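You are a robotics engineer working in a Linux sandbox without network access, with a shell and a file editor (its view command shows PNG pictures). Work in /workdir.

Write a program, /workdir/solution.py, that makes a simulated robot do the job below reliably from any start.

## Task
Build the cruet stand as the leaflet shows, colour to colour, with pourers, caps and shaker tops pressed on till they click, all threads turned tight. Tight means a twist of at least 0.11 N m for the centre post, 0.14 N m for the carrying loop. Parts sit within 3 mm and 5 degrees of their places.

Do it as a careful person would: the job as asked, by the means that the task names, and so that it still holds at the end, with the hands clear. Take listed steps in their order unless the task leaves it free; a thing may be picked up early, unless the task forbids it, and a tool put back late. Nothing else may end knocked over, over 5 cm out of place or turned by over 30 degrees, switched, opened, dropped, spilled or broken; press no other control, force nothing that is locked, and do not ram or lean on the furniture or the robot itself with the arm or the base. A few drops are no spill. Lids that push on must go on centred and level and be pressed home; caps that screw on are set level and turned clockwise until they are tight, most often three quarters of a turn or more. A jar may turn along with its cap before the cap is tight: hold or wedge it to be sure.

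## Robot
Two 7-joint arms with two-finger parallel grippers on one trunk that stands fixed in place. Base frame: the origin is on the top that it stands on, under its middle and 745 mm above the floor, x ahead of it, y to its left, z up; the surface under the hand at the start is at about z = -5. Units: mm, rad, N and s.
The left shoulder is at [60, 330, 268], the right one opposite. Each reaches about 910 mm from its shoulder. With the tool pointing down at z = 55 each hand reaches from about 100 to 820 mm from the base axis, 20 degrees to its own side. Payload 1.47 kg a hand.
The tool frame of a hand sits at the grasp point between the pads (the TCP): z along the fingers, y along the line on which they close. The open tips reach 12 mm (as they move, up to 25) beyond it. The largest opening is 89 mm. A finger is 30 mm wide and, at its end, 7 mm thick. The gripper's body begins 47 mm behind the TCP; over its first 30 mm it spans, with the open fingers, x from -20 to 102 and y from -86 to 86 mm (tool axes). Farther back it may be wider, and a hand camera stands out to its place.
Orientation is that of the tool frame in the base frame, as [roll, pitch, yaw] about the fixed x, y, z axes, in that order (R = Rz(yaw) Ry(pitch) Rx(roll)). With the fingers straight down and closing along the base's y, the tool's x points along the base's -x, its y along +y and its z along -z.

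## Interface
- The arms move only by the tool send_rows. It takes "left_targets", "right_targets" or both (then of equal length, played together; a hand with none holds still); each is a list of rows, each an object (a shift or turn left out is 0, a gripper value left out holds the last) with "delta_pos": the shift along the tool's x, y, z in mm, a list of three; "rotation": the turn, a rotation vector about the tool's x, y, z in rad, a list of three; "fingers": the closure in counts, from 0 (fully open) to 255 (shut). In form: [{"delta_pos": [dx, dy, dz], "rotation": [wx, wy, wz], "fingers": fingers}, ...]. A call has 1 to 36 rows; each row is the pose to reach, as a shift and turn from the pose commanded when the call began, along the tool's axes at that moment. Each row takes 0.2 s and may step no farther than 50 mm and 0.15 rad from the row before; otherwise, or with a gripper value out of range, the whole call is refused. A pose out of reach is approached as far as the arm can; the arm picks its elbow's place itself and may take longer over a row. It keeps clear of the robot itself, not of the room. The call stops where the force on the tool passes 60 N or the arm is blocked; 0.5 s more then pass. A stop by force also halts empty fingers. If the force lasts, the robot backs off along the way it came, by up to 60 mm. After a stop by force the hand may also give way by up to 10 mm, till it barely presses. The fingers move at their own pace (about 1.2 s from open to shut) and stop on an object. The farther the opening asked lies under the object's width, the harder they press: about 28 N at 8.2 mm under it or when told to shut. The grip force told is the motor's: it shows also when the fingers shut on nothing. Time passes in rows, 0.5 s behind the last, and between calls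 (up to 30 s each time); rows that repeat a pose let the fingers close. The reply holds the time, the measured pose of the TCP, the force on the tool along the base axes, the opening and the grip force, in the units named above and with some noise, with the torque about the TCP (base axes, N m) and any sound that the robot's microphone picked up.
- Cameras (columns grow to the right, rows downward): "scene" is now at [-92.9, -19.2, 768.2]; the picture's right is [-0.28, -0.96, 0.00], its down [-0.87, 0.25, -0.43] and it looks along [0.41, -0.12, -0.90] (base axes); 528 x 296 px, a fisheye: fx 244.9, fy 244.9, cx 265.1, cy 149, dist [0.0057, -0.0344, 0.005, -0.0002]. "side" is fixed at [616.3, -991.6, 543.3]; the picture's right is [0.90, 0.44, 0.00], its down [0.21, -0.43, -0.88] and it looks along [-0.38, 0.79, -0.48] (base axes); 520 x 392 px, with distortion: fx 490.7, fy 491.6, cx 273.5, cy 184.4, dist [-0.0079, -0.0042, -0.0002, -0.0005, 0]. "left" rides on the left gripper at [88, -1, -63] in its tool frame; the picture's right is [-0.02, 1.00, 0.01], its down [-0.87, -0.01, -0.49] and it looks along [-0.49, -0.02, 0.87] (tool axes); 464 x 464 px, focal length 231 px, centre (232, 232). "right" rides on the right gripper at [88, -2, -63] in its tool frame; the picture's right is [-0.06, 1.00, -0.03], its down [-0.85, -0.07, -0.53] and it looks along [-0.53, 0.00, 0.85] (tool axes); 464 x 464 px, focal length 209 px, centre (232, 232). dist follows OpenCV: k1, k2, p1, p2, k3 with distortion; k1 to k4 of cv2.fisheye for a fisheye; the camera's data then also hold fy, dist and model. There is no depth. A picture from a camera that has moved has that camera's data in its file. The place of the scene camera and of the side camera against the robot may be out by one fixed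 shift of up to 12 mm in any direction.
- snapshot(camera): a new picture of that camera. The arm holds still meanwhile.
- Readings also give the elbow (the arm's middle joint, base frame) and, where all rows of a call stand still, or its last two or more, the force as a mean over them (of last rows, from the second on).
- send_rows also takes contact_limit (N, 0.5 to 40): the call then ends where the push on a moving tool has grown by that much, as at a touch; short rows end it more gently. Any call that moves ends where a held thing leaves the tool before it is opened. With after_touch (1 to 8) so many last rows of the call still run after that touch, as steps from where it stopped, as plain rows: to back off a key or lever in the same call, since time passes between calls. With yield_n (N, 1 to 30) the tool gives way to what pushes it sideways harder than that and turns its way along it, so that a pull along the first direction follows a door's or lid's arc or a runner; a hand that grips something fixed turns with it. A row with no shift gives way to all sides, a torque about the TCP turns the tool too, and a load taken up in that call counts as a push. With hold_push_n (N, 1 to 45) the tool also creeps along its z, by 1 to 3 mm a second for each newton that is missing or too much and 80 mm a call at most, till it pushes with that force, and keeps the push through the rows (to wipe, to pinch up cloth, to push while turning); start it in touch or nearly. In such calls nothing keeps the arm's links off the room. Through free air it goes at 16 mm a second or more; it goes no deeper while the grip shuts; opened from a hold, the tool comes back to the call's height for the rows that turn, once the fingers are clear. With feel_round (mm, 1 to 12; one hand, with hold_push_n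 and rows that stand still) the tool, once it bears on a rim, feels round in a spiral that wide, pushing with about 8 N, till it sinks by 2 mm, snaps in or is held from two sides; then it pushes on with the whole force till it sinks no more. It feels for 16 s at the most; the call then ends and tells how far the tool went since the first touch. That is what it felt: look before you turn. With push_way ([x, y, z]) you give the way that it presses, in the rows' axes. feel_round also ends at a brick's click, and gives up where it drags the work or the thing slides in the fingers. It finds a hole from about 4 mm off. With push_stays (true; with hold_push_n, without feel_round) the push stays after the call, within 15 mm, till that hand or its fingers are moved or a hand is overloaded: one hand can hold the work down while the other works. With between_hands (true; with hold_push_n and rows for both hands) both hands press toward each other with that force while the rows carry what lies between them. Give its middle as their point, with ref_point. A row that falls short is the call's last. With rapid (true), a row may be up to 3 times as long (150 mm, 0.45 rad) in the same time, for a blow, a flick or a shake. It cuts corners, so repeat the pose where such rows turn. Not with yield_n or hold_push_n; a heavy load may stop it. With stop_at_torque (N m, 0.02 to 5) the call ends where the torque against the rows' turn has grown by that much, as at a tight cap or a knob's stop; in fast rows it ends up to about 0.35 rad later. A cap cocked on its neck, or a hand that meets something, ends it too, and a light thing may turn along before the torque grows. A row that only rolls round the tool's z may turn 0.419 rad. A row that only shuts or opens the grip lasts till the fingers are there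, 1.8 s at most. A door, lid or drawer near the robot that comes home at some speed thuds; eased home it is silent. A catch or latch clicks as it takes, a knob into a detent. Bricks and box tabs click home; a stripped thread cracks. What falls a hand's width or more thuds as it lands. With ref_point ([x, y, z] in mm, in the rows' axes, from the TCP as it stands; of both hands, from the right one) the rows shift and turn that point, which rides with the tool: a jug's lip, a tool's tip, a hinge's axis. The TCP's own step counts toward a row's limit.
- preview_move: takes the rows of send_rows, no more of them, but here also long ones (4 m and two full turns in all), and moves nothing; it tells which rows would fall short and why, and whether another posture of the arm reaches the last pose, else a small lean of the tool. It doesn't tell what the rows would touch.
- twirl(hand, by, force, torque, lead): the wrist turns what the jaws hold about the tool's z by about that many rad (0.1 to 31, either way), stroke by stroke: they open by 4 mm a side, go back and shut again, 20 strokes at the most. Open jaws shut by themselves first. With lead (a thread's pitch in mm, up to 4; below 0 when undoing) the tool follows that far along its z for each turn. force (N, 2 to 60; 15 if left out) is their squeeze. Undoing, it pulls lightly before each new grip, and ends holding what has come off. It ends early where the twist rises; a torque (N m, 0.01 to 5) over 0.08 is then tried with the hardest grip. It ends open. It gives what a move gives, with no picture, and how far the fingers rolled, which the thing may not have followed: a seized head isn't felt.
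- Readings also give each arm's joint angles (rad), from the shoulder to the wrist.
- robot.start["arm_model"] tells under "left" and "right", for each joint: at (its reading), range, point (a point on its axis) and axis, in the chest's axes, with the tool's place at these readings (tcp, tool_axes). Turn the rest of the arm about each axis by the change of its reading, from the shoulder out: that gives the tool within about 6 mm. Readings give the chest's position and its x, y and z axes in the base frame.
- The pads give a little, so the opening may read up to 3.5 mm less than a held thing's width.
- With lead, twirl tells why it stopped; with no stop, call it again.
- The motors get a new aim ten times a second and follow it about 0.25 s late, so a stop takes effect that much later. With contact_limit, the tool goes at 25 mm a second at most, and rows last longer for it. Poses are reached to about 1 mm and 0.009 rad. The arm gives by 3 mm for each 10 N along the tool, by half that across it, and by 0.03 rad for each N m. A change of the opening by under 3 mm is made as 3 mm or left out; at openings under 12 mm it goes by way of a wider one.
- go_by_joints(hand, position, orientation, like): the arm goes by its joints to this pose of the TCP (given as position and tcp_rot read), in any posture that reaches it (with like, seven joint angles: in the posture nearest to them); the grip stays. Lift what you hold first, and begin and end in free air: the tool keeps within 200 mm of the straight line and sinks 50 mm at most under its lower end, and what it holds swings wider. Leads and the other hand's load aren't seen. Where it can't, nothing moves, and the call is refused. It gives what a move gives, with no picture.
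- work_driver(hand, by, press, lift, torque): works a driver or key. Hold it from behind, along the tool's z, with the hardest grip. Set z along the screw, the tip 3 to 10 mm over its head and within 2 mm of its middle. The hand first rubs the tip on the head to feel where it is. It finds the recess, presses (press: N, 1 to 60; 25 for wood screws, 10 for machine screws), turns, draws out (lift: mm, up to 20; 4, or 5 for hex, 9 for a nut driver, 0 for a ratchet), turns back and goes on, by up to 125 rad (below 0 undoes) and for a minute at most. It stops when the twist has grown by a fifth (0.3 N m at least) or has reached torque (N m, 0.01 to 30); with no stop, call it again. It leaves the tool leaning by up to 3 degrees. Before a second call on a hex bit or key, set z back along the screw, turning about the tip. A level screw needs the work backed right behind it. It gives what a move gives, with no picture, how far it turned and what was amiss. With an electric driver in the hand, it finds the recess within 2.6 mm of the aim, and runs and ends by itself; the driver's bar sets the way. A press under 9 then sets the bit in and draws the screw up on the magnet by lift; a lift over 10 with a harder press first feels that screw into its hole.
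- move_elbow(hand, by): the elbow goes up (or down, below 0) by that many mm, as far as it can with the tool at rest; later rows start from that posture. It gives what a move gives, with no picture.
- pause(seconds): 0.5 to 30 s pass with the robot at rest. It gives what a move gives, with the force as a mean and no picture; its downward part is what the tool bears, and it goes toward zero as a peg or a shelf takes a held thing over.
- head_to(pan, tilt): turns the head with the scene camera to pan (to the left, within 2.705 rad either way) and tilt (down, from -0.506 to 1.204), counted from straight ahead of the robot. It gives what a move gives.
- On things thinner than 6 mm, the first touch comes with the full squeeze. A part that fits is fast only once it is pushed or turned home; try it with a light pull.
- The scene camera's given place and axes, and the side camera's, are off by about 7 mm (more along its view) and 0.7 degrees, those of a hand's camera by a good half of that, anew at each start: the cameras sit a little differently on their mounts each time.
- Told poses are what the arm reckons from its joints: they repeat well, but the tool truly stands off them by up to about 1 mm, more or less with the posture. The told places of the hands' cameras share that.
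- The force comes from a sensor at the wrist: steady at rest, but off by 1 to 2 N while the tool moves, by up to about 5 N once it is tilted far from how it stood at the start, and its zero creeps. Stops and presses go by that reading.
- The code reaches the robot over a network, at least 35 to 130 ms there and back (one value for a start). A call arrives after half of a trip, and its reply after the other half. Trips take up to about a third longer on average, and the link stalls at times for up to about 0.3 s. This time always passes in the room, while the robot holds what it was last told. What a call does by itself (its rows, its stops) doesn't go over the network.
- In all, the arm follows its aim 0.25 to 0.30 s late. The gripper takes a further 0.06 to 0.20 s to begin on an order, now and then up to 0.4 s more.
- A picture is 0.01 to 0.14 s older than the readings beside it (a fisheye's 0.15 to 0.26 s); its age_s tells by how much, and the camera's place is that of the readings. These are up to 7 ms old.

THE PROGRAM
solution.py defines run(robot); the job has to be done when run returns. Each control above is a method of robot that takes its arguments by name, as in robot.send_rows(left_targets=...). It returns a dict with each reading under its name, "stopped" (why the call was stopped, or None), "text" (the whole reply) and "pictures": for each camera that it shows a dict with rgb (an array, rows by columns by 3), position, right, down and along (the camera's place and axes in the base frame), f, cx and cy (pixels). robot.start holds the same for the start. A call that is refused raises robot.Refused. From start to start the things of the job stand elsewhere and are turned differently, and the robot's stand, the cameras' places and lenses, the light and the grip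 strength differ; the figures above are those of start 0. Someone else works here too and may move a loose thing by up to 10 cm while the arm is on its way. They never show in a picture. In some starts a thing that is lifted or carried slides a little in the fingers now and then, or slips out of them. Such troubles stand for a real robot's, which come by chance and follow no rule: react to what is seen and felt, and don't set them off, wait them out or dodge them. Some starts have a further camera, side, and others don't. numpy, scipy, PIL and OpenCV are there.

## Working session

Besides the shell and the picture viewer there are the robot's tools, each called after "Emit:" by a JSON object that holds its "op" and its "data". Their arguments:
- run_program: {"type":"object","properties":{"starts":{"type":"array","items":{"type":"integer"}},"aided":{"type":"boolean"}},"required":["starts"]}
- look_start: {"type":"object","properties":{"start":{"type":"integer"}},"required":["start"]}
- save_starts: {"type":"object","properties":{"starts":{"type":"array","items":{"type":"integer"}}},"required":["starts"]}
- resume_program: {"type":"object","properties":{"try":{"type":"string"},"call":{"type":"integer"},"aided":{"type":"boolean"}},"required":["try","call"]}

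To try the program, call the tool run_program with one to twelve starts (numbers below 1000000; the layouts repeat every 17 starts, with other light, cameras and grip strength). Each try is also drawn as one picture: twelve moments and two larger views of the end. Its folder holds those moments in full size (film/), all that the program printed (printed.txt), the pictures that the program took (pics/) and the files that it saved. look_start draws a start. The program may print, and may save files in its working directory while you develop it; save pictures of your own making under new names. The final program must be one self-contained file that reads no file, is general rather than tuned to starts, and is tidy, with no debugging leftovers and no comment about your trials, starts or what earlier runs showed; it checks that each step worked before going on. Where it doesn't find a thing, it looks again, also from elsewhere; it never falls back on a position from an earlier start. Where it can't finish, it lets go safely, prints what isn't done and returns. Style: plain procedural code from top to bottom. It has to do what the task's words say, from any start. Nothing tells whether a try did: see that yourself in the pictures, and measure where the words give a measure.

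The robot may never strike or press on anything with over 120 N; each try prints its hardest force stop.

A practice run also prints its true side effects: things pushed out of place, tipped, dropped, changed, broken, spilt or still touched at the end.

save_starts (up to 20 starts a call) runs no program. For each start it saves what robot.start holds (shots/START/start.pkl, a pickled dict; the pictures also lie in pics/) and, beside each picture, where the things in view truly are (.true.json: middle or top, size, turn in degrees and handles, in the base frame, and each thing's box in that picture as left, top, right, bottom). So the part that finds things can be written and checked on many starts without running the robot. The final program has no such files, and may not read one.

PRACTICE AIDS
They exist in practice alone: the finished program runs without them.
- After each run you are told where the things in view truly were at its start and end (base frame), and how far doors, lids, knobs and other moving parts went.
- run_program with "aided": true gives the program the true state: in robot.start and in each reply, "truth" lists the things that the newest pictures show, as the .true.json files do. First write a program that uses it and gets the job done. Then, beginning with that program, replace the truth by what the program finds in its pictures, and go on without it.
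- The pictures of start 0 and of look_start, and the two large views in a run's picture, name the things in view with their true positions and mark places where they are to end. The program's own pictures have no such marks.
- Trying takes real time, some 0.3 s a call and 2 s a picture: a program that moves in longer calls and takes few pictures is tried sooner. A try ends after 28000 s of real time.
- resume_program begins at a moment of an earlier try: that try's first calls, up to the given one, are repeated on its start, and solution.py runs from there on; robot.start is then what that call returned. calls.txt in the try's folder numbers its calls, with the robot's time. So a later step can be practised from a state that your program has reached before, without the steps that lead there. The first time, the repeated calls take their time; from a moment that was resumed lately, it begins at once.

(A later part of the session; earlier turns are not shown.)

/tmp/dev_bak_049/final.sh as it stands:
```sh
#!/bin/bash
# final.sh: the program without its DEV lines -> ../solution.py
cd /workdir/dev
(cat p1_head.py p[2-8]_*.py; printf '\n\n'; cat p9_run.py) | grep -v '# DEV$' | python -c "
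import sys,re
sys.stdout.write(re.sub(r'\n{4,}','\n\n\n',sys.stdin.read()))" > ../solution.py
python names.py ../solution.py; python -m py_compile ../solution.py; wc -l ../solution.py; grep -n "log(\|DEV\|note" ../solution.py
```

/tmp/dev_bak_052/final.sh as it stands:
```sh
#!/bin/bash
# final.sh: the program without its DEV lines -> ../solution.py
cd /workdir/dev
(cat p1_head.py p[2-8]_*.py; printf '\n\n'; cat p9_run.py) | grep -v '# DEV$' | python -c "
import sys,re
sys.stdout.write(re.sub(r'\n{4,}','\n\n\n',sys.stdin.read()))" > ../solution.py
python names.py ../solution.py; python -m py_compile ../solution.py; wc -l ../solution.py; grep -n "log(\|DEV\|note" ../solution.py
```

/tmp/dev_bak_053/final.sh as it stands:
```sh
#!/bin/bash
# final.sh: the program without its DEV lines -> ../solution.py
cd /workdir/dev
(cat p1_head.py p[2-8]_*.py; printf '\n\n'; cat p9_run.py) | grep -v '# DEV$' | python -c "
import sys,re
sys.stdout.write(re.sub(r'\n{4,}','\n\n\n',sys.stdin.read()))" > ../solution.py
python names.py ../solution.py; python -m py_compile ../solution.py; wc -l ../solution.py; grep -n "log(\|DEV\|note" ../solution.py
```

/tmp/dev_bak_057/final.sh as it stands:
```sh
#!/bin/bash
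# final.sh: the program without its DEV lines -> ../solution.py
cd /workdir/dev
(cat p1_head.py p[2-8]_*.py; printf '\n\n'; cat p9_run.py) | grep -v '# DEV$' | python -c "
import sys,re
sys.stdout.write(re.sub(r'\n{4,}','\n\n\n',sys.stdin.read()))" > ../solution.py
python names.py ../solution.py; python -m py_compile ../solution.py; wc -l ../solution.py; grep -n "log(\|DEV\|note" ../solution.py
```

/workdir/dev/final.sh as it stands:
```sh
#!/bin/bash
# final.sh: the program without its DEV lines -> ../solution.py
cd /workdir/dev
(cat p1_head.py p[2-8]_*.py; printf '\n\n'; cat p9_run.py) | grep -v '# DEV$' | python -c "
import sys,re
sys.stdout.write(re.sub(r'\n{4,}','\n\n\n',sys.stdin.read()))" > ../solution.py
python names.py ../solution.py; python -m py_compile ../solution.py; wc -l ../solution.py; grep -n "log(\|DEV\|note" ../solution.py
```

View /tmp/m.png

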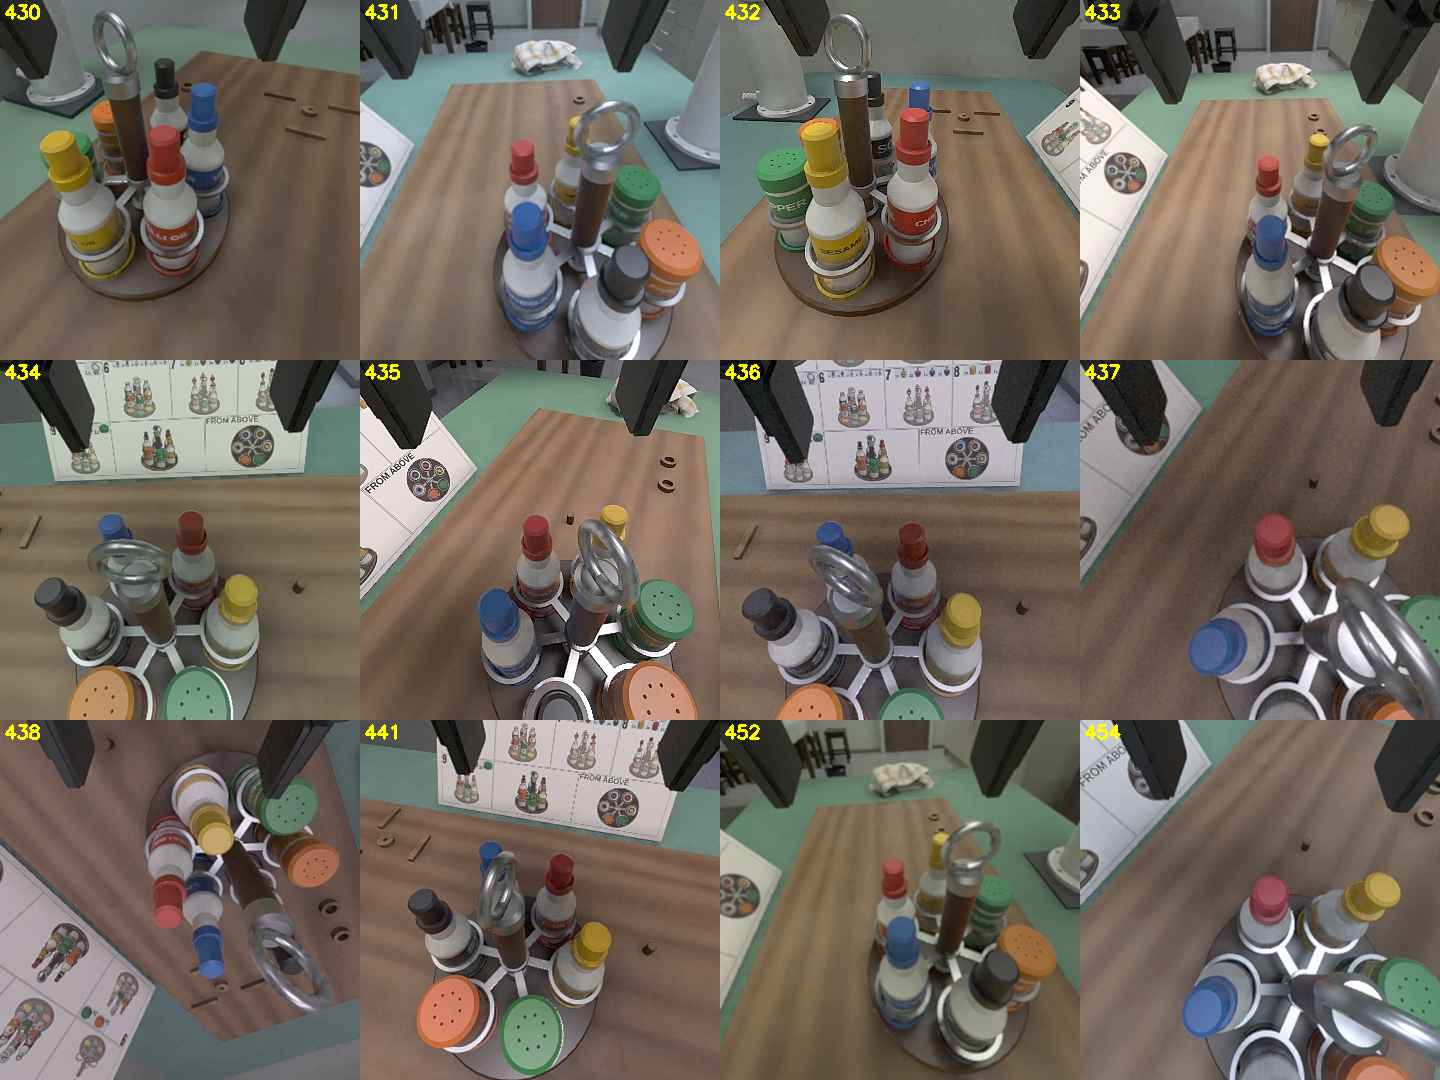

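```bash
cd /workdir/dev; ./ls2 $(cd ../runs; ls -d 064_*) 2>&1 | head -60; cp -r /workdir/dev /tmp/dev_bak_064; ./final.sh; awk 'length>140' ../solution.py | wc -l
```

```text
# 064_start430
867 yellow pourer 0: M0.6 <L,-75,0.0,2.5,3.3,5.4> S0.52 H0.0/0.45 H0.0/0.48 p12 p1 *snap I0.56 [-0.67 -0.96 -0.11]
1009 black cap 0: M0.78 <L,-100,0.0,4.5,5.3,6.8> S0.67
1043 black cap 1: M0.7 <L,-45,0.0,0.6,1.9,3.1> S0.76 H2.0/0.64 H1.0/0.64 *snap p1 I0.59 [-0.7 -1.87 -0.52]
1329 review: I0.66 [0.05 0.1 -0.44] I0.59 [-0.1 -0.2 -0.7] I0.76 [0.44 -1.02 0.14] I0.72 [-0.73 -1.25 0.29] I0.67 [-0.36 -1.25 -0.22] I0.61 [0.01 -0.52 -0.32]
# 064_start431
356 loop 0: M0.61 <R,-60,0.0,0.0,1.8,3.0> S0.64 H-0.5/0.52 H-1.0/0.42 {stud 7.2} p6 TQ t.08 t.1 t.13 t.16 t.19 t.23 t.29 I0.49 [-0.34 0.17 -0.6 ]
1157 black cap 0: M0.68 <R,-45,0.0,0.6,3.0,4.1> S0.72 H0.0/0.61 H0.5/0.78 p1 {clings cap 0.15 0.2} PRESS *snap I0.58 [0.95 1.1 -0.69]
1559 review: I0.67 [-0.57 0.19 -0.56] I0.66 [0.51 0.76 -0.76] I0.76 [-0.18 0.24 0.34] I0.58 [0.24 1.18 -0.72] I0.64 [0.67 0.33 -0.04] I0.63 [-0.07 0.08 -0.24]
# 064_start432
122 post 0: M0.51 <L,0,0.0,0.0,0.3,0.5> S0.57 H-1.5/0.58 H-1.5/0.51 p3 TQ t.08 t.09 t.09 t.12 t.13 t.16 t.15 t.18 t.19 t.14 t.13 t.07 t.04 t.11 I0.47 [0.02 0.01 -0.13]
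572 orange shaker 0: M0.56 <R,-20,0.0,0.0,0.2,2.2> S0.49 H-1.0/0.45 *thud STOP(the held thing left the tool)
592 orange shaker 1: A M0.61 <R,85,0.0,9.0,9.7,14.9> S0.59
641 orange shaker 2: M0.55 <L,-20,0.0,0.0,0.4,2.7> S0.53 H-1.0/0.5 H-0.5/0.46 p-1 I0.54 [0.59 -0.52 -2.45]
988 blue pourer 0: NOROUTE M0.46 <L,-60,0.0,3.8,8.9,10.1> S0.41 H1.0/0.36 H0.5/0.47 p1 *snap I0.55 [-0.15 0.13 -0.93]
1176 yellow cap 0: M0.8 <R,-45,-1.2,4.2,6.2,8.3> S0.78
1228 yellow cap 1: M0.61 <L,-45,0.0,0.6,2.1,3.4> S0.75 STOP(the held thing left the tool)
1259 yellow cap 2: M0.71 <R,-20,0.0,0.0,0.3,0.5> S0.71 H-0.5/0.7 H-0.5/0.78 p1 PRESS *snap I0.6 [0.55 0.8 -0.67]
1329 blue cap 0: M0.65 <R,-35,1.6,6.3,9.6,10.8> S0.73
1367 blue cap 1: M0.71 <L,-45,0.0,0.6,2.1,3.3> S0.74 H-1.0/0.71 H-0.5/0.59 p1 PRESS *snap I0.62 [1.43 -0.37 -0.47]
1600 review: I0.61 [0.75 -0.29 -0.35] I0.64 [-0.14 -0.44 -1.12] I0.77 [0.44 -0.32 -0.66] I0.65 [-0.22 -0.05 0.03] I0.63 [0.13 -0.11 -0.56] I0.72 [-0.23 -0.3 -0.25]
# 064_start433
344 loop 0: M0.59 <R,-68,0.0,1.8,2.6,3.5> S0.53 H-0.5/0.44 H0.0/0.43 {stud 7.5} p6 TQ t.08 t.14 t.25 t.3 I0.49 [-0.19 0.4 -0.33]
672 black cruet 0: M0.5 <R,-20,0.0,0.0,0.2,0.7> S0.47 STOP(the held thing left the tool)
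695 black cruet 1: M0.49 <R,-20,0.0,0.0,0.1,0.5> S0.53 H-2.0/0.47 H-1.5/0.41 p1 I0.52 [-0.24 0. 0.89]
734 yellow cruet 0: M0.49 <R,-30,0.0,0.3,0.8,1.4> S0.45 H5.0/0.51 H-2.0/0.35 p8 p8 p8 p8 p8 p8 I0.5 [0.49 0.35 1.27]
1065 black cap 0: M0.68 <L,-35,-1.6,7.4,9.4,10.8> S0.66
1113 black cap 1: M0.64 <R,-45,0.0,1.0,3.1,4.1> S0.73 H0.0/0.61 H0.0/0.53 p1 *snap I0.59 [3.35 3.96 -0.63]
1172 yellow cap 0: M0.62 <R,-45,0.0,2.5,3.9,4.9> S0.81 H-2.0/0.59 H0.0/0.71 p17 p17 p18 p17 p1 *snap I0.62 [1.11 0.87 -0.38]
1248 blue cap 0: M0.72 <R,-125,0.0,5.8,6.1,7.7> S0.69
1287 blue cap 1: M0.71 <R,-45,0.0,0.6,2.2,3.3> S0.74 H-1.5/0.66 H-0.5/0.47 p1 *snap I0.62 [0.69 0.06 -0.31]
1494 review: I0.72 [-0.55 0.25 -0.5 ] I0.6 [-3.72 -2.7 -1.22] I0.67 [-0.12 -0.14 -0.01] I0.64 [0.28 -0.14 0.29] I0.65 [0.13 0.19 -0.33] I0.64 [0.16 -0.45 -0.42]
# 064_start434
338 loop 0: M0.61 <R,-60,0.0,0.3,1.9,2.9> S0.57 H0.5/0.36 H0.5/0.52 {stud 7.1} p6 TQ t.1 t.1 t.25 t.31 I0.53 [-0.27 0.15 0.2 ]
641 green shaker 0: M0.54 <R,-20,0.0,0.0,0.4,1.0> S0.5
672 green shaker 1: M0.46 <L,-20,0.0,0.0,0.2,4.4> S0.51 H-1.0/0.52 H-1.5/0.53 p-1 I0.51 [-1.17 -0.26 -1.25]
771 yellow cruet 0: M0.6 <L,-20,0.0,0.0,0.1,2.1> S0.56 H-0.5/0.44 NOROUTE H-1.5/0.46 p-2 I0.54 [0.07 -0.87 -2.32]
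907 black pourer 0: M0.03 A M0.57 <R,-113,0.0,4.6,5.0,6.8> S0.62
952 black pourer 1: M0.57 <R,-45,0.0,0.0,1.7,2.7> S0.52 H-3.0/0.45 H-1.0/0.45 p0 *snap I0.53 [0.33 0.28 0.04]
1234 yellow cap 0: M0.66 <L,-113,-0.4,7.4,11.2,13.0> S0.68
1282 yellow cap 1: M0.66 <R,-45,0.0,0.6,2.0,3.1> S0.73 H-4.0/0.46 H-1.0/0.68 p0 *snap I0.62 [0.33 0.06 -0.31]
1491 green top 0: M0.64 <R,-20,0.0,1.8,2.0,8.4> S0.58 H0.0/0.68 REFUSED REFUSED REFUSED REFUSED H-0.5/0.53 p1 *snap I0.64 [-0.11 -0.76 -0.42]
1567 review: I0.67 [-0.23 -0.12 -0.29] I0.67 [0.47 -0.57 -0.01] I0.74 [0.71 -0.06 0.24] I0.62 [-0.25 -0.31 -0.8 ] I0.61 [-2.9 0.34 -0.6 ] I0.69 [-1.64 -0.56 -0.73]
# 064_start435
347 loop 0: M0.59 <R,-60,0.0,0.7,3.3,4.4> S0.53 H0.5/0.53 H1.0/0.62 {stud 9.3} p8 TQ t.09 t.09 t.27 t.32 I0.48 [-0.06 0.3 1.06]
712 yellow cruet 0: M0.58 <R,100,0.0,8.5,9.3,10.7> S0.61
755 yellow cruet 1: M0.64 <R,-30,0.0,0.3,2.8,3.8> S0.68 H-1.0/0.61 H0.0/0.47 p1 I0.51 [1.3 -1.05 -0.38]
1109 yellow cap 0: M0.74 <R,-125,0.0,7.3,7.5,9.5> S0.7
1145 yellow cap 1: M0.69 <R,-45,0.0,0.2,1.9,3.2> S0.76 H1.0/0.58 H1.0/0.72 p2 *snap I0.55 [-0.11 -0.03 -0.29]
1238 red cap 0: M0.64 <R,-45,0.0,0.6,8.8,10.9> S0.69 H1.0/0.61 REFUSED H1.0/0.75 p2 *snap I0.63 [0.6 -1.2 0.34]
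1414 review: I0.68 [-1.15 1.24 0.23] I0.64 [0.1 0.25 -0.09] I0.71 [0.24 -0.4 0.44] I0.67 [-3.81 1.01 1.28] I0.61 [-1.68 0.64 1.1 ] I0.68 [-1.64 0.44 0.76]
# 064_start436
115 post 0: M0.54 <L,0,0.0,0.0,0.6,0.8> S0.52 H1.5/0.46 H-1.0/0.48 p4 TQ t.1 t.1 t.1 t.11 t.12 t.18 t.14 t.14 t.14 t.18 t.27 I0.5 [-0.31 0.14 -0. ]
330 loop 0: M0.58 <R,-52,0.0,0.0,1.2,2.3> S0.5 H1.5/0.4 H-0.5/0.46 {stud 7.3} p6 TQ t.11 t.1 t.25 t.29 I0.48 [0.26 0.53 -0.82]
993 black cap 0: M0.74 <L,-122,0.0,0.0,2.7,9.2> S0.45
1058 black cap 1: M0.67 <R,-35,0.0,0.9,2.5,3.7> S0.74 H-4.0/0.64 H1.0/0.78 p2 *snap I0.57 [-0.25 -0.05 -0.52]
1110 yellow cap 0: M0.77 <L,-100,0.0,4.5,5.9,7.8> S0.68
1154 yellow cap 1: M0.62 <R,-45,0.0,0.6,2.3,3.6> S0.78 H3.0/0.51 H0.5/0.69 p1 *snap I0.65 [1.97 1.61 -0.39]
1394 review: I0.63 [0.13 1.05 -0.4 ] I0.65 [0.39 0.94 -0.52] I0.65 [0.1 1.64 1.03] I0.57 [0.35 -1.22 0.07] I0.56 [-1.12 0.52 -0.16] I0.64 [-1.66 -0.82 -0.17]
# 064_start437
unused: []
1973 ../solution.py
1338:                total += sign * facing ** 2 * np.log(uneven.min() / most + 0.01)
1508:    """Sets the held part down at the best of the goals, or else under the hand. One that has slipped out is noted as lost."""
0
```

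```bash
cd /workdir; cp solution.py /tmp/solution_065.py; md5sum solution.py; cd dev; ./ls2 064_start437 064_start438 064_start441 064_start452 064_start454 | cut -c1-220
```

```text
cfc29fe97004315906e2370dfc1a66de  solution.py
# 064_start437
734 blue cruet 0: M0.27 A M0.54 <R,75,0.0,4.0,4.9,8.7> S0.57 H0.0/0.36 H-1.0/0.42 p-2 I0.48 [0.47 0.08 -0.14]
846 black pourer 0: M0.55 <R,-45,1.6,4.0,6.8,7.7> S0.61
881 black pourer 1: M0.55 <R,-45,0.0,0.0,1.6,2.7> S0.48 H0.5/0.4 H-3.0/0.42 p-2 PRESS *snap I0.46 [0.11 1.58 -0.29]
987 blue pourer 0: M0.58 <L,-45,-1.6,4.0,5.4,6.7> S0.45
1021 blue pourer 1: M0.58 <L,-45,0.0,0.0,1.9,3.0> S0.53 H0.5/0.45 H-2.0/0.43 p-1 *snap I0.59 [-0.75 -1.13 0.14]
1069 red pourer 0: M0.52 <R,-45,0.0,0.0,1.7,2.5> S0.51 H3.0/0.4 H-3.0/0.52 p7 p-1 PRESS *snap I0.51 [-0.9 -0.16 -0.17]
1476 review: I0.62 [0.68 -0.93 -2.85] I0.65 [1.16 0.28 -0.51] I0.81 [0.36 0.38 0.2 ] I0.65 [0.17 -0.17 -2.23] I0.61 [0.44 -1.67 -2.12] I0.68 [0.53 -1.74 -2.41]
# 064_start438
122 post 0: M0.47 <L,0,0.0,0.0,0.4,2.4> S0.42 H1.5/0.42 H-2.5/0.58 p4 TQ t.08 t.06 t.08 t.14 t.13 t.17 t.13 t.13 t.15 t.11 t.14 t.14 t.19 t.18 I0.46 [0.3 0.2 0.56]
341 loop 0: M0.6 <L,-68,0.0,2.8,4.0,5.1> S0.61 H0.5/0.5 H0.0/0.56 {stud 7.7} p6 TQ t.16 t.18 t.22 t.25 I0.48 [-0.11 0.52 -0.73]
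928 blue pourer 0: M0.54 <L,-125,0.0,5.1,6.2,8.0> S0.66
962 blue pourer 1: M0.49 <R,-45,0.0,0.0,1.7,3.5> S0.51 H-3.0/0.39 H0.0/0.48 p1 *snap I0.67 [-0.15 0.42 -1.52]
1283 red cap 0: REFUSED M0.67 <L,-45,1.6,4.2,6.4,7.6> S0.73
1323 red cap 1: M0.61 <R,-45,0.0,0.6,1.9,3.7> S0.66 H-2.0/0.52 H-0.5/0.75 p1 PRESS *snap I0.61 [1.12 0.95 -0.16]
1403 orange top 0: M0.79 <L,-20,0.0,1.1,1.5,12.4> S0.64 H-1.0/0.64 REFUSED REFUSED REFUSED REFUSED H-0.5/0.71 p2 *snap I0.74 [0.17 0.13 0.1 ]
1539 review: I0.64 [0.08 0.21 -0.61] I0.64 [0.4 -0.09 0.14] I0.71 [0. 0.12 -0.11] I0.65 [-0.14 0.01 -0.92] I0.66 [0.31 0.17 0.24] I0.58 [0.2 -0.92 -0.58]
# 064_start441
266 plate 0: M0.67 <L,0,0.0,0.1,0.5,3.1> S0.67 STOP(the held thing left the tool)
288 plate 1: M0.65 <R,0,0.0,0.0,0.7,3.3> S0.61 H2.0/0.5 H2.5/0.46 p-2 I0.61 [0.05 0.24 -0.31]
370 loop 0: M0.65 <R,-68,0.0,1.6,2.5,3.6> S0.55 H0.0/0.54 H0.0/0.55 {stud 8.8} p7 TQ t.08 t.1 t.15 t.17 t.22 t.27 I0.47 [-0.07 0.16 -0.05]
643 green shaker 0: M0.5 <R,-20,0.0,0.0,0.7,1.6> S0.53
686 green shaker 1: M0.53 <L,-30,0.0,0.3,0.6,6.6> S0.52 H-2.5/0.38 H-0.5/0.4 p-0 I0.51 [0.55 0.47 -0.82]
919 black pourer 0: M0.36 REFUSED
943 black pourer 1: M0.46 <R,-45,-1.6,11.6,19.9,24.3> S0.29 STOP(the held thing left the tool)
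978 black pourer 2: A M0.54 <R,0,0.0,2.4,4.1,5.1> S0.58 H-2.0/0.51 H2.5/0.53 p0 *snap I0.6 [1.1 0.58 -0.21]
1185 black cap 0: M0.54 <L,-45,1.6,4.6,8.1,9.3> S0.66 {grip failed 35.2 7.94}
1215 black cap 1: M0.72 <L,-45,0.0,0.6,5.3,7.1> S0.66 {grip failed 31.7 8.09}
1242 black cap 2: M0.54 <R,-113,-0.4,7.4,10.6,12.3> S0.59
1284 black cap 3: M0.71 <R,-35,0.0,0.9,2.4,3.1> S0.67 H-1.0/0.67 H-0.5/0.35 *snap p0 I0.58 [-1.27 -0.8 -0.41]
1531 green top 0: M0.68 <R,-15,0.0,1.4,1.6,3.3> S0.61
1574 green top 1: M0.69 <L,-20,0.0,1.8,2.0,5.5> S0.58 H0.0/0.69 H1.5/0.56 p1 *snap I0.56 [0.48 -1.21 -0.75]
1626 review: I0.65 [0.03 -0.11 0.28] I0.61 [0.25 -0.16 -0.03] I0.79 [0.7 -1.23 0.36] I0.67 [-1.47 0.95 0.16] I0.58 [-1.04 -1.42 -0.53] I0.64 [-0.53 0.28 0.13]
# 064_start452
354 loop 0: M0.58 <R,-60,0.0,1.3,2.6,3.5> S0.53 H-0.5/0.48 H-1.5/0.56 {stud 5.8} p4 TQ t.11 t.13 t.17 t.21 t.25 I0.3 [0.46 0.88 0.75]
744 yellow cruet 0: M0.76 <R,100,0.0,7.6,8.4,9.8> S0.65
785 yellow cruet 1: M0.68 <R,-30,0.0,0.3,3.0,4.0> S0.71 H0.5/0.58 H-2.5/0.52 p0 I0.46 [-0.61 0.35 1.7 ]
834 blue cruet 0: M0.58 <R,-20,0.0,0.0,0.4,0.8> S0.57 H1.0/0.55 H0.5/0.47 p6 p6 p6 p6 p6 p5 I0.47 [-0.77 0.35 1.98]
1179 yellow cap 0: M0.73 <R,-125,0.0,7.4,7.6,9.6> S0.66
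1217 yellow cap 1: M0.65 <R,-45,0.0,0.6,2.2,3.3> S0.76 H-1.5/0.48 H-0.5/0.58 p1 *snap I0.56 [-0.35 0.28 -0.05]
1316 red cap 0: M0.61 <R,-45,0.0,0.6,9.5,11.1> S0.65 H-1.5/0.53 REFUSED H-0.5/0.62 p1 *snap I0.51 [0.2 -0.13 -0.12]
1523 review: I0.61 [0.13 -0.02 -0.16] I0.58 [-0.53 0.07 -0.99] I0.67 [-0.26 -0.03 0.47] I0.58 [-0.09 0.02 0.29] I0.61 [0.19 -0.18 0.11] I0.57 [-0.32 0.59 0.06]
# 064_start454
366 loop 0: M0.63 <R,-76,0.0,5.7,7.2,8.4> S0.57 H0.0/0.51 H0.5/0.49 {stud 8.1} p6 TQ t.17 t.18 t.19 t.24 t.27 I0.48 [-0.16 0.09 -0.43]
720 black cruet 0: M0.57 <L,75,0.0,4.0,4.3,6.0> S0.53 H-1.5/0.46 H0.5/0.52 p3 p3 p3 p3 p3 p3 I0.49 [0.55 0.92 0.93]
807 yellow cruet 0: M0.53 <R,-20,0.0,0.0,0.3,0.9> S0.5 STOP(the held thing left the tool)
830 yellow cruet 1: M0.53 <R,-20,0.0,0.0,0.3,1.1> S0.49 H0.5/0.57 H1.0/0.49 p1 I0.55 [0.04 -0.32 1.87]
872 blue cruet 0: M0.29 A M0.54 <R,75,0.0,4.0,5.3,9.0> S0.58 H-1.5/0.37 H-2.0/0.44 p0 I0.5 [0.05 0.26 1.69]
996 black pourer 0: M0.54 <R,-45,1.6,4.0,6.8,7.6> S0.01
1016 black pourer 1: M0.15 A M0.56 <R,-60,-1.6,4.8,6.5,7.8> S0.48
1073 black pourer 2: M0.46 <R,-45,0.0,0.2,1.5,2.6> S0.56 H-1.0/0.44 H0.0/0.51 *snap p0 I0.44 [0.72 4.44 -0.71]
1119 yellow pourer 0: M0.43 <R,90,0.0,4.0,5.1,6.4> S0.52 H-0.5/0.4 H-0.5/0.37 p11 p11 p11 p10 p11 p10 p11 p11 p11 p11 p11 *snap p-0 I0.64 [-0.5 -0.75 -0.38]
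1216 blue pourer 0: M0.57 <L,-45,-1.6,4.0,5.4,6.4> S0.46
1251 blue pourer 1: M0.62 <R,-45,0.0,0.0,1.5,2.7> S0.59 H-1.0/0.44 H-0.5/0.41 *snap p-0 I0.59 [-1.1 0.47 -1.17]
1339 black cap 0: REFUSED M0.75 <L,60,0.0,2.4,2.8,4.4> S0.82 H0.0/0.63 STOP(the held thing left the tool)
1375 black cap 1: A M0.74 <L,-60,0.0,1.5,4.7,6.2> S0.68 H0.0/0.45 H-0.5/0.49 p18 p18 p18 p18 p18 p18 p2 *snap I0.66 [-2.45 -4.98 -0.29]
1528 blue cap 0: M0.76 <R,60,0.0,2.8,3.1,4.5> S0.76 H0.5/0.7 *thud STOP(the held thing left the tool)
1553 blue cap 1: A M0.61 <R,-100,0.0,4.5,5.0,6.5> S0.5
1600 blue cap 2: M0.74 <R,-45,0.0,0.5,2.0,3.1> S0.76 H-2.0/0.66 H1.0/0.59 p1 *snap I0.68 [3.62 0.47 -0.51]
1813 review: I0.72 [-3.35 0.91 -0.04] I0.6 [0.2 -0.04 -0.89] I0.77 [-0.14 -0.31 0.47] I0.63 [-0.2 0.16 0.26] I0.71 [-0.29 1.41 -0.07] I0.71 [-0.03 0.03 0.02]
```

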